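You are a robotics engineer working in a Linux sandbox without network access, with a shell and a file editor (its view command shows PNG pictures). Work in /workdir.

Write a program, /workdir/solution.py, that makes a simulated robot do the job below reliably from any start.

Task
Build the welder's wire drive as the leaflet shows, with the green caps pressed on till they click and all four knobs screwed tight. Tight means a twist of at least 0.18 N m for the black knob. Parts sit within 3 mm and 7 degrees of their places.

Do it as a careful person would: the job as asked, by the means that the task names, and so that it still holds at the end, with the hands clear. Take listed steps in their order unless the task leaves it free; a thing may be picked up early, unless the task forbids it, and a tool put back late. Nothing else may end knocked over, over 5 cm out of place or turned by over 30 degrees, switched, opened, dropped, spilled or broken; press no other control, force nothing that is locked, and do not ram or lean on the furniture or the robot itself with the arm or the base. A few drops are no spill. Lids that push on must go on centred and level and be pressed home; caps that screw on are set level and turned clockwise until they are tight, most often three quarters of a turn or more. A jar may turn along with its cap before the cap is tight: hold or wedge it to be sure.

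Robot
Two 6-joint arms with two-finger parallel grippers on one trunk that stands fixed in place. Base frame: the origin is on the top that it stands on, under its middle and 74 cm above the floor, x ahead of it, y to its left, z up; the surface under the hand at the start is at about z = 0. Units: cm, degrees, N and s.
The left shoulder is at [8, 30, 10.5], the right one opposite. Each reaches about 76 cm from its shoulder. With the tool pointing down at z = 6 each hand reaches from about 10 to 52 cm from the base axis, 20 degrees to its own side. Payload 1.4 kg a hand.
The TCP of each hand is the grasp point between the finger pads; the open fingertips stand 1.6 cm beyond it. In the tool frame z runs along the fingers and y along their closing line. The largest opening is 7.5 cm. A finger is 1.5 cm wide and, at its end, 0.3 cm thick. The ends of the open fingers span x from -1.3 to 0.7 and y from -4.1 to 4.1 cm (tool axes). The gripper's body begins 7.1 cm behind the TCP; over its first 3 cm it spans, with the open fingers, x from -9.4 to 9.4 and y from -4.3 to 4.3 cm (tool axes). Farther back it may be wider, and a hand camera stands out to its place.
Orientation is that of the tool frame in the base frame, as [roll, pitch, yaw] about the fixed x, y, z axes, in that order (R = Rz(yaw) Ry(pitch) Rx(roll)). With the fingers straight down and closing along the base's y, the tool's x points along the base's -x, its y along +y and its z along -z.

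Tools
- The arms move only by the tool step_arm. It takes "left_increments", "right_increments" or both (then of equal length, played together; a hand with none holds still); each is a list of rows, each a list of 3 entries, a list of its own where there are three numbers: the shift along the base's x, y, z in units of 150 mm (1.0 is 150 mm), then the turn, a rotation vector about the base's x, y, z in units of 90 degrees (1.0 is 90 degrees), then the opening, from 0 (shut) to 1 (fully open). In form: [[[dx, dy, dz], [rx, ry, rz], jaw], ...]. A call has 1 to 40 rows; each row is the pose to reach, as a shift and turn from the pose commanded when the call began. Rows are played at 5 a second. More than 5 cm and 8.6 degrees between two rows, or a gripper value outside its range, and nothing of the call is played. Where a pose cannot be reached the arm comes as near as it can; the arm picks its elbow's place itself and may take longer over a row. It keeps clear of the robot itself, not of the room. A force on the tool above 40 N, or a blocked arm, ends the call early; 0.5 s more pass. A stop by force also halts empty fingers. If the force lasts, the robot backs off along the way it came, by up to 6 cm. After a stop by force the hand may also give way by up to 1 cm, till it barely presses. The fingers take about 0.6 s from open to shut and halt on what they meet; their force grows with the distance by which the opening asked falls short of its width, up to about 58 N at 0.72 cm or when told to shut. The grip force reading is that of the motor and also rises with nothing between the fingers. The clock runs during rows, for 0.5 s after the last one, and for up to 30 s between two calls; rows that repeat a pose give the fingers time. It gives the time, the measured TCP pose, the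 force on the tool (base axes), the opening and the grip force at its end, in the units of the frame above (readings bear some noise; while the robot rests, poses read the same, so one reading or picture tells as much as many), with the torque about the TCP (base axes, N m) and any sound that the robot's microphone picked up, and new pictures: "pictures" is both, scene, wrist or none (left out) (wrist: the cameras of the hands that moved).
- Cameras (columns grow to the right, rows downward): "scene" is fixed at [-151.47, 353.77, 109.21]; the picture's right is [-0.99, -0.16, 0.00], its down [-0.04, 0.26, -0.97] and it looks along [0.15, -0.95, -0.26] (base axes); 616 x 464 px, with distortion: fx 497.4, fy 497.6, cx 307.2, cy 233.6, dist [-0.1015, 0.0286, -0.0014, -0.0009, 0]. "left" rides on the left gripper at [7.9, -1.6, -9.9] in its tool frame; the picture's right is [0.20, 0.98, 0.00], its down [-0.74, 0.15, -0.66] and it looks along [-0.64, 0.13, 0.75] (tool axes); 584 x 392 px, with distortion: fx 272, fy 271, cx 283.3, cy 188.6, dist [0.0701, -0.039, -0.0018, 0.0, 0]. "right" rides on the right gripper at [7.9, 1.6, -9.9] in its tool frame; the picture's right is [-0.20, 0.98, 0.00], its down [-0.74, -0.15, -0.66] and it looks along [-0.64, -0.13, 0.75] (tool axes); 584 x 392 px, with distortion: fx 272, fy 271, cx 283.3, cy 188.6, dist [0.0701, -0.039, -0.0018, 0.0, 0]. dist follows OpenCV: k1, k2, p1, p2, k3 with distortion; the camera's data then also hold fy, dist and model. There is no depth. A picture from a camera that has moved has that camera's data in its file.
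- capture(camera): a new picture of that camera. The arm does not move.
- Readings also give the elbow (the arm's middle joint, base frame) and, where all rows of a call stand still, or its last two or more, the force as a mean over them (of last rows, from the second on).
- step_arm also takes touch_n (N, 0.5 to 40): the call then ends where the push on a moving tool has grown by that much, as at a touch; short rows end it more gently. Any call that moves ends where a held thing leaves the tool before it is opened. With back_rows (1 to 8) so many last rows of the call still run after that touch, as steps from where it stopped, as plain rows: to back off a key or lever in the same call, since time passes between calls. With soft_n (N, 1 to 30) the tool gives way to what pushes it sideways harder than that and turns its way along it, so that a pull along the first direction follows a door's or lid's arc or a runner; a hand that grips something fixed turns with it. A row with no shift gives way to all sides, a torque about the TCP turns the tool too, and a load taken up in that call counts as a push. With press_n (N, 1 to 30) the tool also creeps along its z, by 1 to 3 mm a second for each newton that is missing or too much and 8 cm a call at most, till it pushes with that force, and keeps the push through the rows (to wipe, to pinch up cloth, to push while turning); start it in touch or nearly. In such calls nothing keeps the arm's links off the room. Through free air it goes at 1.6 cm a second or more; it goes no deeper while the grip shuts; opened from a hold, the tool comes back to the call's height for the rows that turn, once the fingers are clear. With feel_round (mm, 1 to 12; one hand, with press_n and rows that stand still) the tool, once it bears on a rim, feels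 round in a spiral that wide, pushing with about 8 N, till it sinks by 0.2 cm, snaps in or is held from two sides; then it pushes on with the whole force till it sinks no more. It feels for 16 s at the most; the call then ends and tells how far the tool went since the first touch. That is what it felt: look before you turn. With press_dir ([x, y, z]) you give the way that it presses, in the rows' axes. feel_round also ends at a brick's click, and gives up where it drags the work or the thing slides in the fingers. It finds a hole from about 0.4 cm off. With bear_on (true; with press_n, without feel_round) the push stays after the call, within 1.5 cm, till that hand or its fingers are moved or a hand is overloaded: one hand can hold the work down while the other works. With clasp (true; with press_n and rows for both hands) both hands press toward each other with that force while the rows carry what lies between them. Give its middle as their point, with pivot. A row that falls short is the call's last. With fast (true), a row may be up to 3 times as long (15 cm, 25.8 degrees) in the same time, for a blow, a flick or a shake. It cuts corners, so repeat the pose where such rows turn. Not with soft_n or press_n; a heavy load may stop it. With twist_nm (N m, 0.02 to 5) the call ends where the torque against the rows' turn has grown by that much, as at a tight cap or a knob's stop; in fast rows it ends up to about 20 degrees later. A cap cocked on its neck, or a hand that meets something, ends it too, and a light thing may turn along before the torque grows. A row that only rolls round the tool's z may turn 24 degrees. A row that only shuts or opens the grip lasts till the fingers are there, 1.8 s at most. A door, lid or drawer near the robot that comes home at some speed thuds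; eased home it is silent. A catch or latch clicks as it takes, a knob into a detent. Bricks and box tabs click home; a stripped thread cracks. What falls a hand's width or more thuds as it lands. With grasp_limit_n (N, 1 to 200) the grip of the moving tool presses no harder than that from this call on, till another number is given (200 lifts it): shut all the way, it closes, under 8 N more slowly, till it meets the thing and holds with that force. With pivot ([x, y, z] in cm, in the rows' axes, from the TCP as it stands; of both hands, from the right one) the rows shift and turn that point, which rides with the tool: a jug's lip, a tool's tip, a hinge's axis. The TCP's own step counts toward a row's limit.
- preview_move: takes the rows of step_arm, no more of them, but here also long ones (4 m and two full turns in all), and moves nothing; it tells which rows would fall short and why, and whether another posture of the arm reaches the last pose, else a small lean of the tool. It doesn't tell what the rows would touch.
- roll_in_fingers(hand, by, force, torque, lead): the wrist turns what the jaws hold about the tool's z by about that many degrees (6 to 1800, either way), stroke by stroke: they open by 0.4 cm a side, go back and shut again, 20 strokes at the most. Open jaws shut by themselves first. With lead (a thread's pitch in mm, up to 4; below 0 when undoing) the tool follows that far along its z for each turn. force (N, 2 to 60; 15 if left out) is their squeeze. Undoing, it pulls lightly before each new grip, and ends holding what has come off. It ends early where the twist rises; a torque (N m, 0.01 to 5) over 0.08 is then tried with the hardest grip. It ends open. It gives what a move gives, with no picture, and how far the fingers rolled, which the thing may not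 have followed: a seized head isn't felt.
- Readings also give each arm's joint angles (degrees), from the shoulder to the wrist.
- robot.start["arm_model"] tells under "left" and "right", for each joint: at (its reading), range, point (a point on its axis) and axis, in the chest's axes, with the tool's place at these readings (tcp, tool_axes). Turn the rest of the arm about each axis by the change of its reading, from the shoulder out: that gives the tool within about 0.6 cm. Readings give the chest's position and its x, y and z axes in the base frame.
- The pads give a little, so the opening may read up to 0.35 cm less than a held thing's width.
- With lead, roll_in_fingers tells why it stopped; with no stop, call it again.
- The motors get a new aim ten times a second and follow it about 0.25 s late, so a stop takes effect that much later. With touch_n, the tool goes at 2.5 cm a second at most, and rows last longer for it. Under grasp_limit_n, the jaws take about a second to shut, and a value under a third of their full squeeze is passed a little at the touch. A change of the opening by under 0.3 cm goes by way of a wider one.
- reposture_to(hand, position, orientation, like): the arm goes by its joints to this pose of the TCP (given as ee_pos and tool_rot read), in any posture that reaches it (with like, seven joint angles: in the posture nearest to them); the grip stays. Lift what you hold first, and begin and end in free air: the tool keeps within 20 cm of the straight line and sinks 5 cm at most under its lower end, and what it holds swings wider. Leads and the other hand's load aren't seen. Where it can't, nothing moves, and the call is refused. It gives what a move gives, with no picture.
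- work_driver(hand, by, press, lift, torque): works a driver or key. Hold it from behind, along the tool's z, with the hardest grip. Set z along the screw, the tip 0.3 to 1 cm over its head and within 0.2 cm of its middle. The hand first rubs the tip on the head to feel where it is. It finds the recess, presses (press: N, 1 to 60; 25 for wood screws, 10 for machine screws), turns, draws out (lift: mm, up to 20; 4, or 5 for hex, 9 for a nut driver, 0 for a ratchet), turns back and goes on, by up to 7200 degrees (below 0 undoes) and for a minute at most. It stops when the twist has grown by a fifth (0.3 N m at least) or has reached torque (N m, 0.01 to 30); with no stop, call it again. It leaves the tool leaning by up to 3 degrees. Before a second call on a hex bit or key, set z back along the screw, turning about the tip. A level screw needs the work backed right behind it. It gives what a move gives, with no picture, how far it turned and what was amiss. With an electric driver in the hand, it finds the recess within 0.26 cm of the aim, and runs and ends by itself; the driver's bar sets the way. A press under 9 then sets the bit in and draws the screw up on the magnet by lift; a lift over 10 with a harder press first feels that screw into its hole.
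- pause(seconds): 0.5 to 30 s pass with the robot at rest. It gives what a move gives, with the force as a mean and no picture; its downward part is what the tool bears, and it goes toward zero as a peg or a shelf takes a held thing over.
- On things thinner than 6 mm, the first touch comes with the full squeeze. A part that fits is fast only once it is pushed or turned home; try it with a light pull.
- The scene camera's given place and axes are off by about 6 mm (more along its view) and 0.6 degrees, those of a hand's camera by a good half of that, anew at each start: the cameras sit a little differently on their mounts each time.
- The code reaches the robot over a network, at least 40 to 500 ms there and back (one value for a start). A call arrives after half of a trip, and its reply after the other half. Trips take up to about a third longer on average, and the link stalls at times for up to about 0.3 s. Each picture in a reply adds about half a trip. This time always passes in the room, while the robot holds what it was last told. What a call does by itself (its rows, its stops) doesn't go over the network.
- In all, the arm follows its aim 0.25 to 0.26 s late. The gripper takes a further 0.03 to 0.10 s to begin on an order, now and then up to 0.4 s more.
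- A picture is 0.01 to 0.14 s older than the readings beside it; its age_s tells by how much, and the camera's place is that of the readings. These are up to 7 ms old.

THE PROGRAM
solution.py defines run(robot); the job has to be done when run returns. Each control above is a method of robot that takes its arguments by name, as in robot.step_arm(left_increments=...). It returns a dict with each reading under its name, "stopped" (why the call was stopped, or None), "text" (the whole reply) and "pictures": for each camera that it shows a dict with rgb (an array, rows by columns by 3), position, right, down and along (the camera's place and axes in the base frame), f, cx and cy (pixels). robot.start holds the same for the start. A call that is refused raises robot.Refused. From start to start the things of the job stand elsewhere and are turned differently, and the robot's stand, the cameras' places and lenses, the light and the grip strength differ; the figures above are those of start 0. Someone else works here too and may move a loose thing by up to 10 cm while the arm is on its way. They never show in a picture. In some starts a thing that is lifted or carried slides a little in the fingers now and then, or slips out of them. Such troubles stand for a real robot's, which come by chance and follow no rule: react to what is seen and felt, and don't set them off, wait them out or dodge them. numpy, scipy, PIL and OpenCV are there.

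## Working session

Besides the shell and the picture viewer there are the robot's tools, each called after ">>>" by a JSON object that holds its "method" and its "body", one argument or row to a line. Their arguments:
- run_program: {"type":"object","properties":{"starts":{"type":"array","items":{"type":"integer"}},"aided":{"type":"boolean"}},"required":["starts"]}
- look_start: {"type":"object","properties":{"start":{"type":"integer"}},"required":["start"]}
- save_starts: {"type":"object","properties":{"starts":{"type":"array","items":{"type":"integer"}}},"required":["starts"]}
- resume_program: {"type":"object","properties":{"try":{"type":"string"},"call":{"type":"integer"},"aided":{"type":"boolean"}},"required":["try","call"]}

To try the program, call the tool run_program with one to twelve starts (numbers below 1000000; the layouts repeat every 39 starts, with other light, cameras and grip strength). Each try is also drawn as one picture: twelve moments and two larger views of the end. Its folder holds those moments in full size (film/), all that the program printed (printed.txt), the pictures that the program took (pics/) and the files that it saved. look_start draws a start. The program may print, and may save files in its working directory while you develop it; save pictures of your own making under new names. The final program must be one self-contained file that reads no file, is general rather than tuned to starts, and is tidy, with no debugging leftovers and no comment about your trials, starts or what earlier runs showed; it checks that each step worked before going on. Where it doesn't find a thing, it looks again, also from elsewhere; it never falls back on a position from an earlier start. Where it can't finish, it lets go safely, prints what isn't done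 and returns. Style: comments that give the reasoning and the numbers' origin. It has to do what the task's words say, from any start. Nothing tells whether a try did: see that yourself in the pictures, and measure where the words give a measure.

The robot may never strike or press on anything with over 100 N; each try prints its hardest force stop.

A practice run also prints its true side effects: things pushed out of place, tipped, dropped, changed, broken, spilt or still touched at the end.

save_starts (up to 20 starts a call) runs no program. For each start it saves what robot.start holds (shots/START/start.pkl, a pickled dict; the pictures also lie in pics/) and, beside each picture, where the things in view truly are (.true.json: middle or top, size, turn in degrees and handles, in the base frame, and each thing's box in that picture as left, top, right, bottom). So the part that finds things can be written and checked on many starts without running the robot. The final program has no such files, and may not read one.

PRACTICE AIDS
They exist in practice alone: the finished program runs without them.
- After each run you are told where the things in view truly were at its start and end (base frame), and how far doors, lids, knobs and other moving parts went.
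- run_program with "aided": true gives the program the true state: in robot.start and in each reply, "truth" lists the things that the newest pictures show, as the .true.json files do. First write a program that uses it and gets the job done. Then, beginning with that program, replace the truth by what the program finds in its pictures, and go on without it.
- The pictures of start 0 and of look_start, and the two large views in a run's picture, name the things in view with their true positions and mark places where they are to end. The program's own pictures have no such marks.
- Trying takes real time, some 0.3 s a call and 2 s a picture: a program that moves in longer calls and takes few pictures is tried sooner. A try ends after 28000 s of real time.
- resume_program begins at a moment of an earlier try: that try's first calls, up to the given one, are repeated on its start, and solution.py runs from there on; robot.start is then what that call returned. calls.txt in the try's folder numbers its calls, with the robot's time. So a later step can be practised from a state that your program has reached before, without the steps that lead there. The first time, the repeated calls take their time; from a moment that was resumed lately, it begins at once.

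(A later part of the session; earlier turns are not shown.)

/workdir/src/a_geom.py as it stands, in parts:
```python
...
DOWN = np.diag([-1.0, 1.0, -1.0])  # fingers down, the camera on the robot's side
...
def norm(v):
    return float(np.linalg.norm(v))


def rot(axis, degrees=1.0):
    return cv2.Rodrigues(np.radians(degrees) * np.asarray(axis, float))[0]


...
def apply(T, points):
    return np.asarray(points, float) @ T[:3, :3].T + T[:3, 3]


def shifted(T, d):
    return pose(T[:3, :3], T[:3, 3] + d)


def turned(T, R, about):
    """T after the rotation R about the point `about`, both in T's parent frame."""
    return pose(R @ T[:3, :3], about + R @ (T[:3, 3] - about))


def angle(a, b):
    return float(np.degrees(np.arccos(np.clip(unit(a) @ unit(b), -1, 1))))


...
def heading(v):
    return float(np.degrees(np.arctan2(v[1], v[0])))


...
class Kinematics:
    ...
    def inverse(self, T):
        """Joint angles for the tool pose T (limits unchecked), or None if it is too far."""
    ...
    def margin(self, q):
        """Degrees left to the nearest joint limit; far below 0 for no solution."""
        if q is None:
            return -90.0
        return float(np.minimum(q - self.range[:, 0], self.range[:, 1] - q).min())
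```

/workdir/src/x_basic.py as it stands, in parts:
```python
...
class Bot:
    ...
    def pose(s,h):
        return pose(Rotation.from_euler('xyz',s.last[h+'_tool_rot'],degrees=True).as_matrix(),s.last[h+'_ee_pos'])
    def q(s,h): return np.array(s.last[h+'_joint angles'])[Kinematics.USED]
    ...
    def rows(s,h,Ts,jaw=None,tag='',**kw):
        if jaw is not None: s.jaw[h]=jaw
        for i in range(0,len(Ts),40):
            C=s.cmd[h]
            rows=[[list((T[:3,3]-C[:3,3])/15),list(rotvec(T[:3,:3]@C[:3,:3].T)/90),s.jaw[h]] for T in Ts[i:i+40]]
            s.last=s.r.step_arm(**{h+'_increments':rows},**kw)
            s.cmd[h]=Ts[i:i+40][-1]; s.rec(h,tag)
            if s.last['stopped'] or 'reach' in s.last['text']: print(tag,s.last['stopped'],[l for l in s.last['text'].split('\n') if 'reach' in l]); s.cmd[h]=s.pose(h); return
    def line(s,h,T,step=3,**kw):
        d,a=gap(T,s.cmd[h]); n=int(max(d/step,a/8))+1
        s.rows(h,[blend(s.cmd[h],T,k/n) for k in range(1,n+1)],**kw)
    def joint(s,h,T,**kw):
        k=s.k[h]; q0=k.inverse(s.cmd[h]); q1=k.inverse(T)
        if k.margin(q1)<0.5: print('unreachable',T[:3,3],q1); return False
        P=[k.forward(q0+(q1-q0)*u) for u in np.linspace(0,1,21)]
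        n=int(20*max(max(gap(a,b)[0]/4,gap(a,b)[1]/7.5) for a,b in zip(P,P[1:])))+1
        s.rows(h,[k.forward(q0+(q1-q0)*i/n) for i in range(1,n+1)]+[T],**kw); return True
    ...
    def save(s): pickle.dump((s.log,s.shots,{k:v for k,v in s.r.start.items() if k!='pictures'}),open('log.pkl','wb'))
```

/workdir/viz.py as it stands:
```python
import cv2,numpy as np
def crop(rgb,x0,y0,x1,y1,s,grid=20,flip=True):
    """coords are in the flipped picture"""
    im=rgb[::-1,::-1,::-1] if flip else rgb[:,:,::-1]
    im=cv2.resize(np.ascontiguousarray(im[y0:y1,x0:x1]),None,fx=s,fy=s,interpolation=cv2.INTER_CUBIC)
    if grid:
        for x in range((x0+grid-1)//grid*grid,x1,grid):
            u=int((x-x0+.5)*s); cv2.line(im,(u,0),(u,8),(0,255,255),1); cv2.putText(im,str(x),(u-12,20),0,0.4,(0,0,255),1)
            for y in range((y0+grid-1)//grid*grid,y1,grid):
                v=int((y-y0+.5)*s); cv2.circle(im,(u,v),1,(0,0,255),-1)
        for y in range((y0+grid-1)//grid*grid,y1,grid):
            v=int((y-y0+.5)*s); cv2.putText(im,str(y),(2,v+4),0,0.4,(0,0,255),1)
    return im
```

View /workdir/pics/m.png

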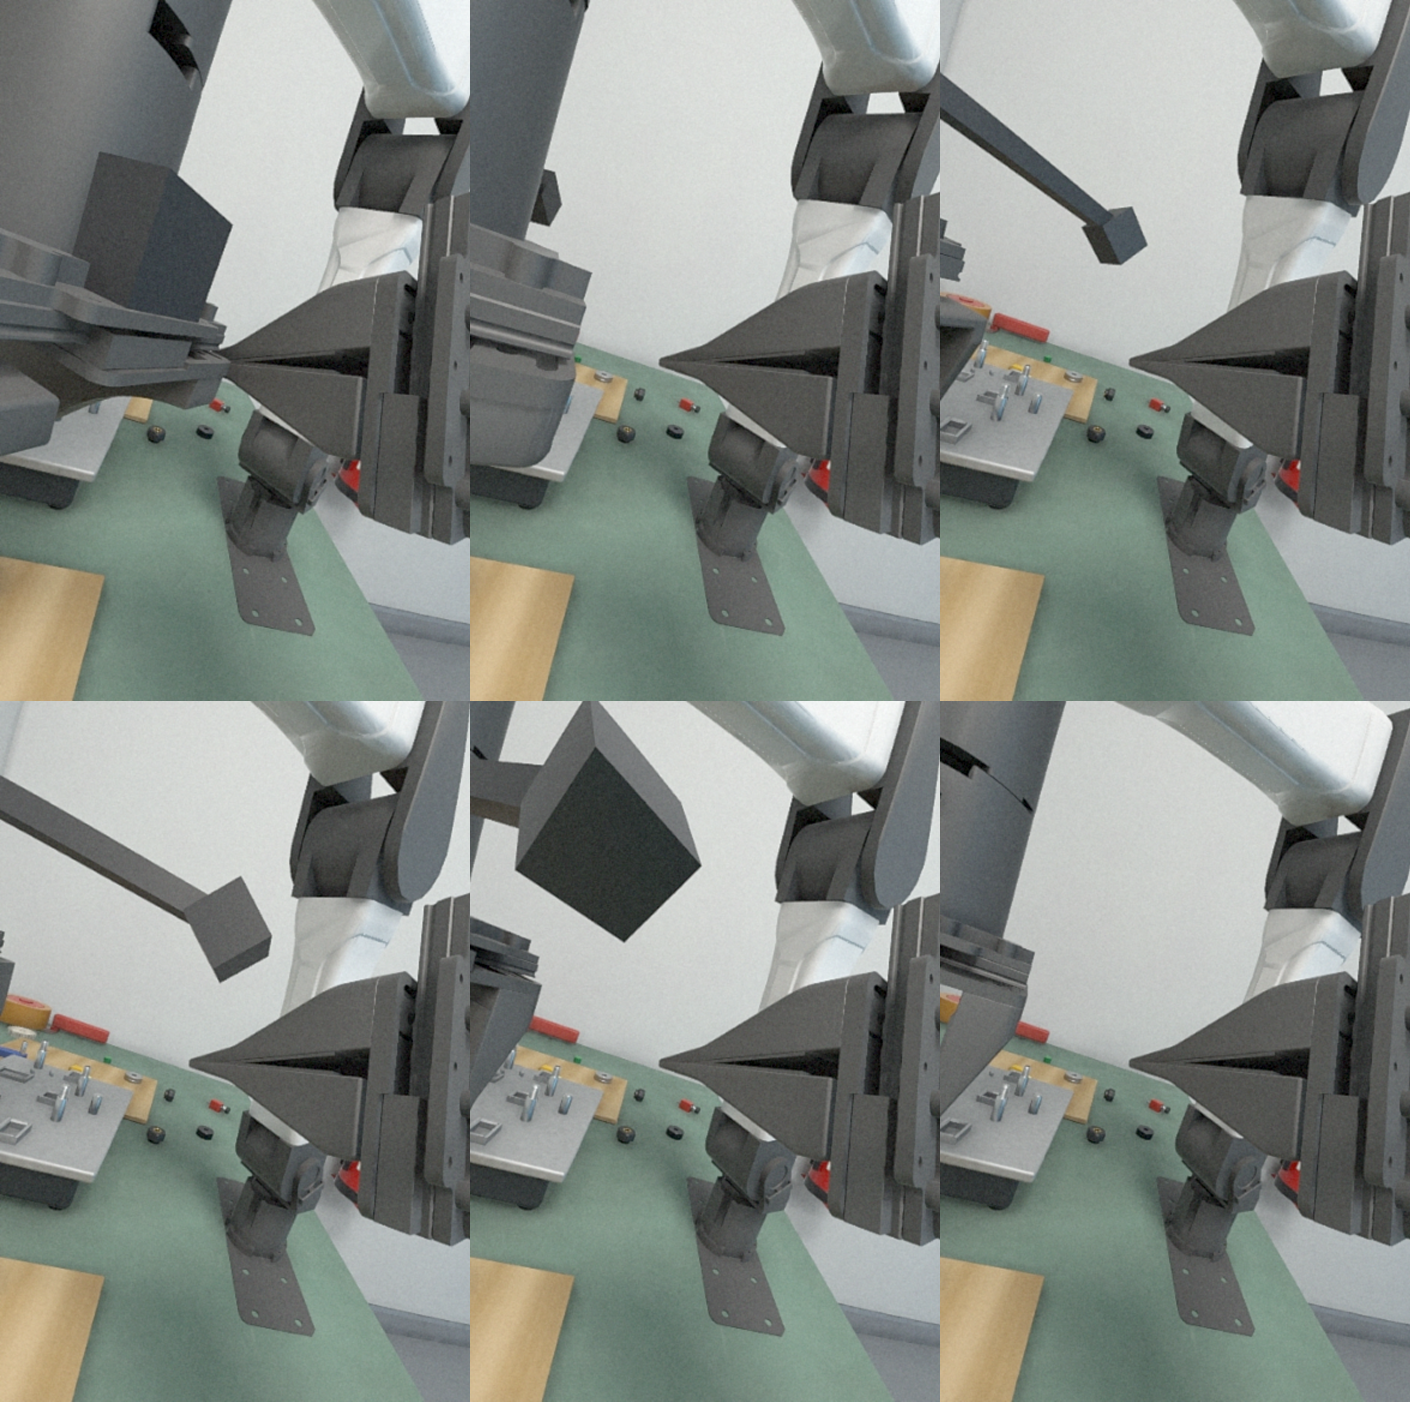

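```bash
cd /workdir; cat > src/x_run8.py <<'E'
def run(robot):
    b=Bot(robot); rng=np.random.default_rng(1); t0=time.time()
    def tool(h,p,tilt,roll,side=0):
        az=heading(np.array(p)-b.k[h].base); return pose(rot(Z,az)@rot(Y,-tilt)@rot(X,side)@DOWN@rot(Z,roll),p)
    def polar(h,r,az,z): return b.k[h].base+rot(Z,az)@np.array([r,0,z])
    things={}
    def shot(h,tag):
        b.shot(h,tag)
        for t in b.shots[-1]['truth']: things[(t['name'],tuple(t['centre']))]=t
    def ok(h,T): return b.k[h].margin(b.k[h].inverse(T))>3
    try:
        for t in robot.start['truth']: things[(t['name'],tuple(t['centre']))]=t
        for h in b.k:
            p=b.pose(h)[:3,3]; az=heading(p-b.k[h].base)
            b.joint(h,tool(h,polar(h,28,az,25),15,0))
            b.joint(h,tool(h,polar(h,28,0,42),75,0))
            for j in (1,.6,.2): b.rows(h,[b.cmd[h]]*3,jaw=j); shot(h,'fingers')
        if robot.start['right_ee_pos'][1]==-29.61:
            b.joint('right',tool('right',[30,-22,36],45,0),jaw=.6)
            W=apply(b.cmd['right'],[-4.4,0,-7]); C=b.cmd['right'].copy()
            b.joint('left',tool('left',[31,-4,38],62,0),jaw=1)
            for r in (-110,-70,-35,0,35,70,110):
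                b.joint('right',turned(C,rot(C[:3,2],r),W)); shot('left','grip'); b.shots[-1]['other']=(b.pose('right'),b.last['right_width'],b.q('right'))
        for h in ('left','right'): b.joint(h,tool(h,polar(h,22,0,30),20,0),jaw=0)
        for h,sg in (('left',1),('right',-1)):
            for az in (0,-30,-60): b.joint(h,tool(h,polar(h,22,sg*az,30),20,0)); shot(h,'survey')
            b.joint(h,tool(h,polar(h,18,0,28),20,0))
        body=[np.array(t['centre']) for t in things.values() if abs(max(t['size'])-21)<.2 and abs(t['size'][2]-9.8)<.3][0]
        by=body[1]
        for h,sg in (('left',1),('right',-1)):
            for az in (70,35,0,-35,-70):
                for r,z,tl in ((17,26,14),(33,30,22)):
                    p=polar(h,r,sg*az,z)
                    if by-45<p[1]<by+55 and ok(h,tool(h,p,tl,sg*80)): b.joint(h,tool(h,p,tl,sg*80)); shot(h,'survey')
            b.joint(h,tool(h,polar(h,25,0,28),20,0),jaw=.5)
            c=np.array([31.75,by,6.3]); n=0
            for i in range(3000):
                p=c+rng.uniform([-16,-25,8],[8,25,20]); T=tool(h,p,rng.uniform(0,30),rng.uniform(-110,110),rng.uniform(-15,15))
                cam=apply(T,[7.9,0,-9.9]); al=T[:3,:3]@[-.57,0,.82]
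                if not ok(h,T) or angle(c-cam,al)>14 or norm(c-cam)>22+i/80 or norm((p-b.k[h].base)[:2])<18 or sg*p[1]<-10: continue
                b.joint(h,T); shot(h,'body'); n+=1
                if n>=16: break
            T=tool(h,c+[-2.5,0,7],0,0)
            if ok(h,shifted(T,[1,0,1])):
                b.joint(h,T)
                for d in (X,-X,Y,-Y,Z,-Z):
                    b.line(h,shifted(T,d*1.0)); shot(h,'rep'); b.line(h,T); shot(h,'rep')
                for d in (X,-X,Z,-Z):
                    b.line(h,turned(T,rot(d,8),T[:3,3])); b.line(h,T); shot(h,'rep')
            b.joint(h,tool(h,polar(h,25,heading(b.cmd[h][:3,3]-b.k[h].base),28),20,0)); b.joint(h,tool(h,polar(h,18,0,28),20,0))
    finally: b.save(); print(t0%10000,time.time()-t0)
E
cat src/a_geom.py src/x_basic.py src/x_run8.py > solution.py
python - <<'E'
import json
for s in range(39):
    for c in ['scene','left','right']:
        t=[t for t in json.load(open(f'/workdir/shots/{s}/pics/000_{c}.true.json'))['things'] if abs(max(t['size'])-21)<.2 and abs(t['size'][2]-9.8)<.3]
        if t: print(s,t[0]['centre'][1],end='; '); break
import pickle,cv2,numpy as np
from viz import crop
log,shots,start=pickle.load(open('runs/005_start12/log.pkl','rb'))
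cv2.imwrite('pics/m.png',np.vstack([crop(shots[3]['pic']['rgb'],120,185,490,365,4,0),crop(shots[9]['pic']['rgb'],120,212,490,392,4,0)]))
E
```

```text
0 15.0; Traceback (most recent call last):
  File "<stdin>", line 4, in <module>
KeyError: 'size'
```

View /workdir/pics/m.png

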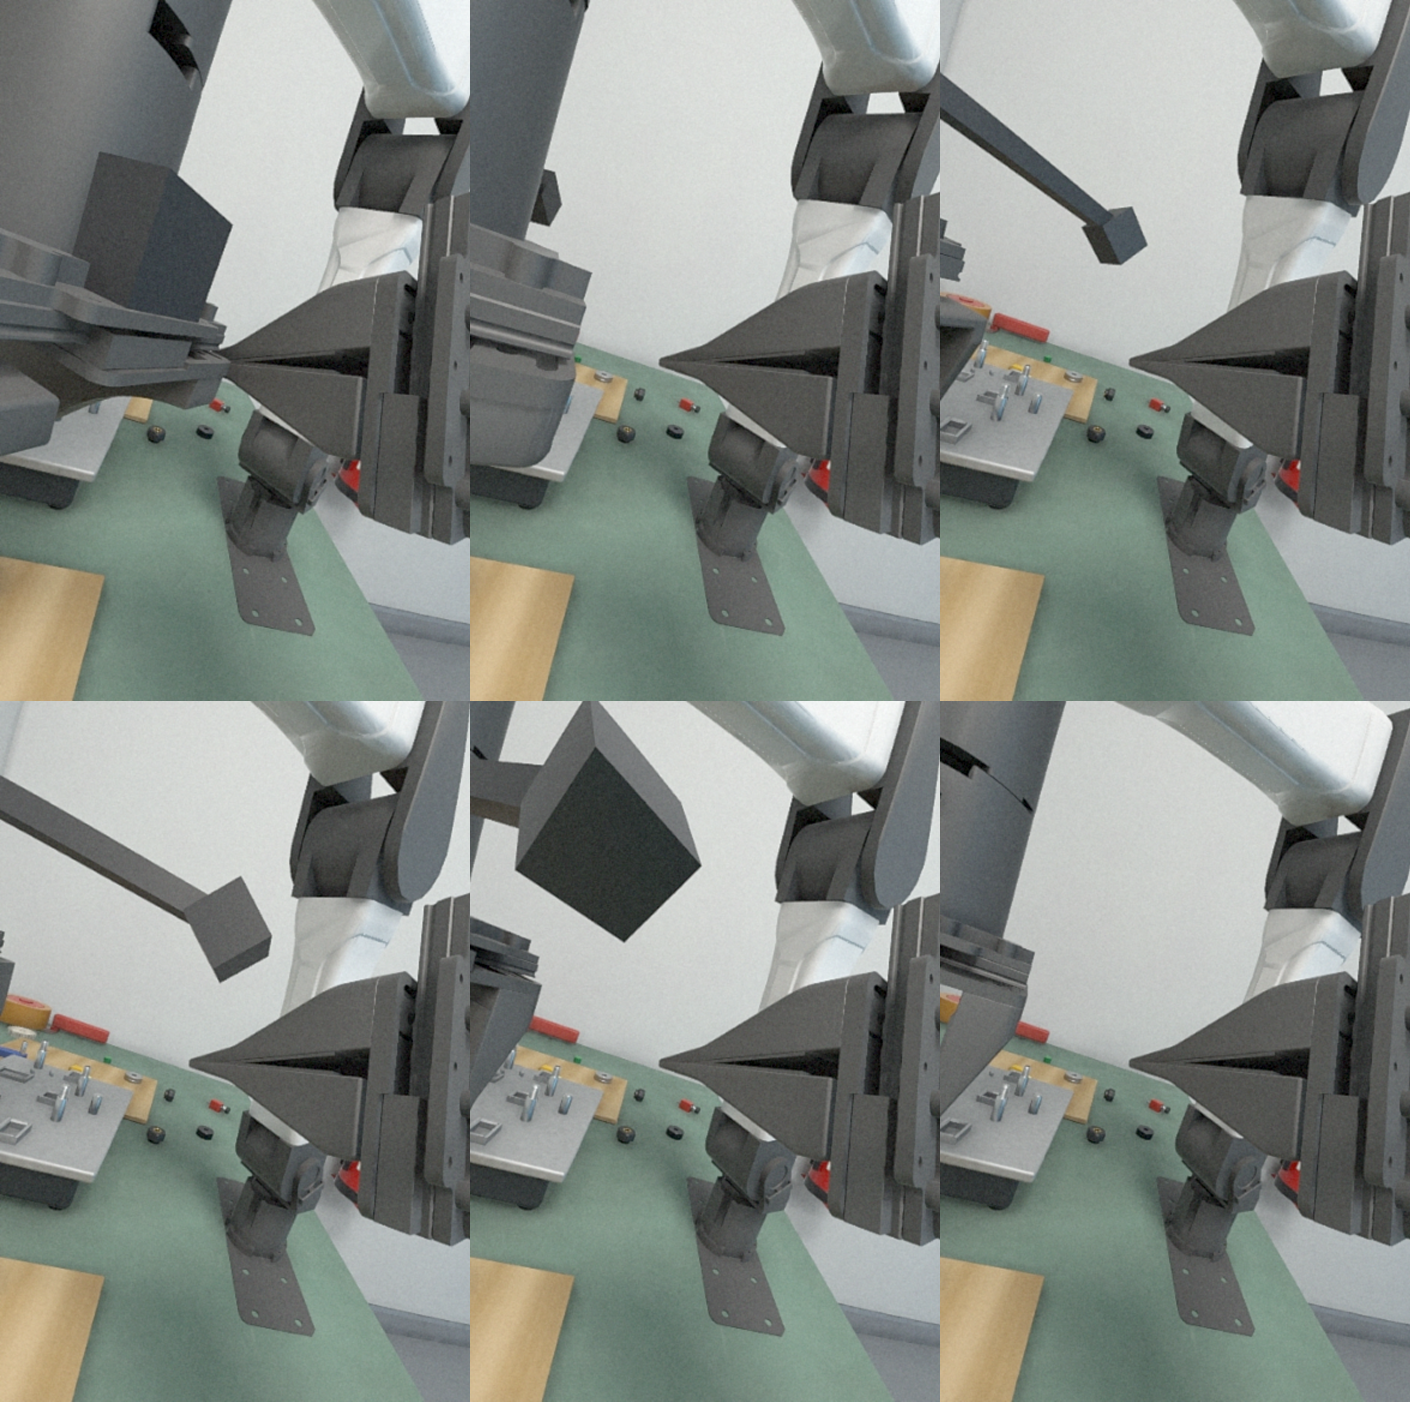

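```bash
cd /workdir; python - <<'E'
import json
names=set()
for s in range(39):
    for c in ['scene','left','right']:
        T=json.load(open(f'/workdir/shots/{s}/pics/000_{c}.true.json'))['things']; names|={(t['name'],'size' in t,'centre' in t) for t in T}
        t=[t for t in T if 'size' in t and abs(max(t['size'])-21)<.2 and abs(t['size'][2]-9.8)<.3]
        if t: print(s,t[0]['centre'][1],end='; '); break
print(names)
import pickle,cv2,numpy as np
from viz import crop
log,shots,start=pickle.load(open('runs/005_start12/log.pkl','rb'))
cv2.imwrite('pics/f.png',np.vstack([crop(shots[3]['pic']['rgb'],120,185,490,365,4,0),crop(shots[9]['pic']['rgb'],120,212,490,392,4,0)]))
E
```

```text
0 15.0; 2 -35.0; 3 -15.0; 4 -35.0; 6 5.0; 7 -5.0; 8 0.0; 9 -15.0; 10 -15.0; 11 -35.0; 12 -35.0; 14 -15.0; 15 -15.0; 18 -35.0; 19 -5.0; 20 -35.0; 21 5.0; 22 -5.0; 23 -45.0; 24 -15.0; 25 5.0; 26 -15.0; 27 5.0; 31 -5.0; 33 -35.0; 34 -15.0; 35 -5.0; 36 -5.0; 37 -15.0; 38 -15.0; {('gas nozzle box', True, True), ('yellow wire guide', True, True), ('red tensioner', True, True), ('red tape gun', True, True), ('weight rack', True, True), ('blanket weight', True, True), ('orange middle guide', True, True), ('brass pinion', True, True), ('green axle cap', True, True), ('red blanket tray', True, True), ('black knob', True, True), ('drive parts board', True, True), ('white drive gear', True, True), ('black pressure roller', True, True), ('wire drive body', True, True), ('leaflet', True, True), ('grooved steel roller', True, True), ('contact tip box', True, True), ('fixture plate', True, True), ('orange spatter blanket', False, True), ('drive roller box', True, True), ('blue pressure arm', True, True)}
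```

View /workdir/pics/f.png

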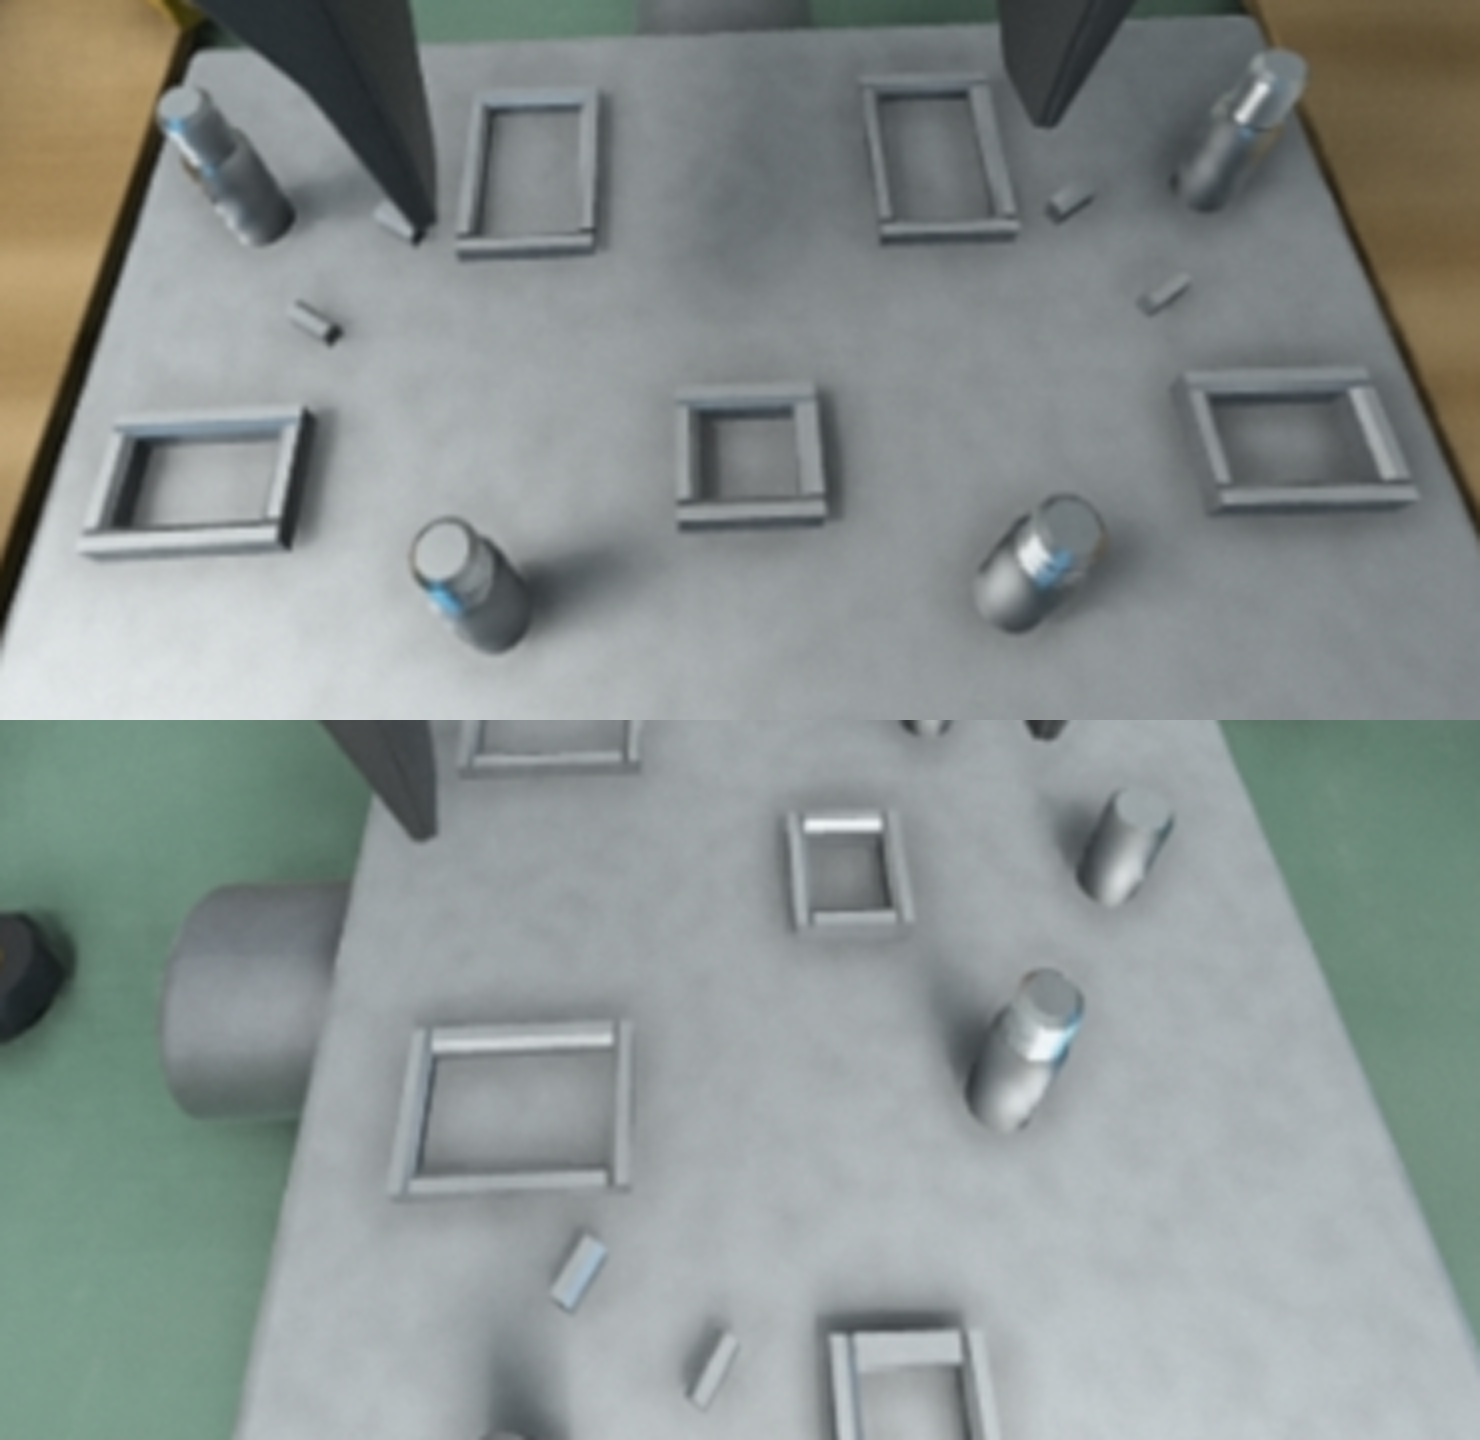

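```bash
cd /workdir; sed -i "s/if abs(max(t\['size'\])-21)<.2 and abs(t\['size'\]\[2\]-9.8)<.3\]/if t['name']=='wire drive body']/" src/x_run8.py; grep -n "wire drive" src/x_run8.py | cut -c1-120; cat src/a_geom.py src/x_basic.py src/x_run8.py > solution.py
```

```text
28:        body=[np.array(t['centre']) for t in things.values() if t['name']=='wire drive body'][0]
```

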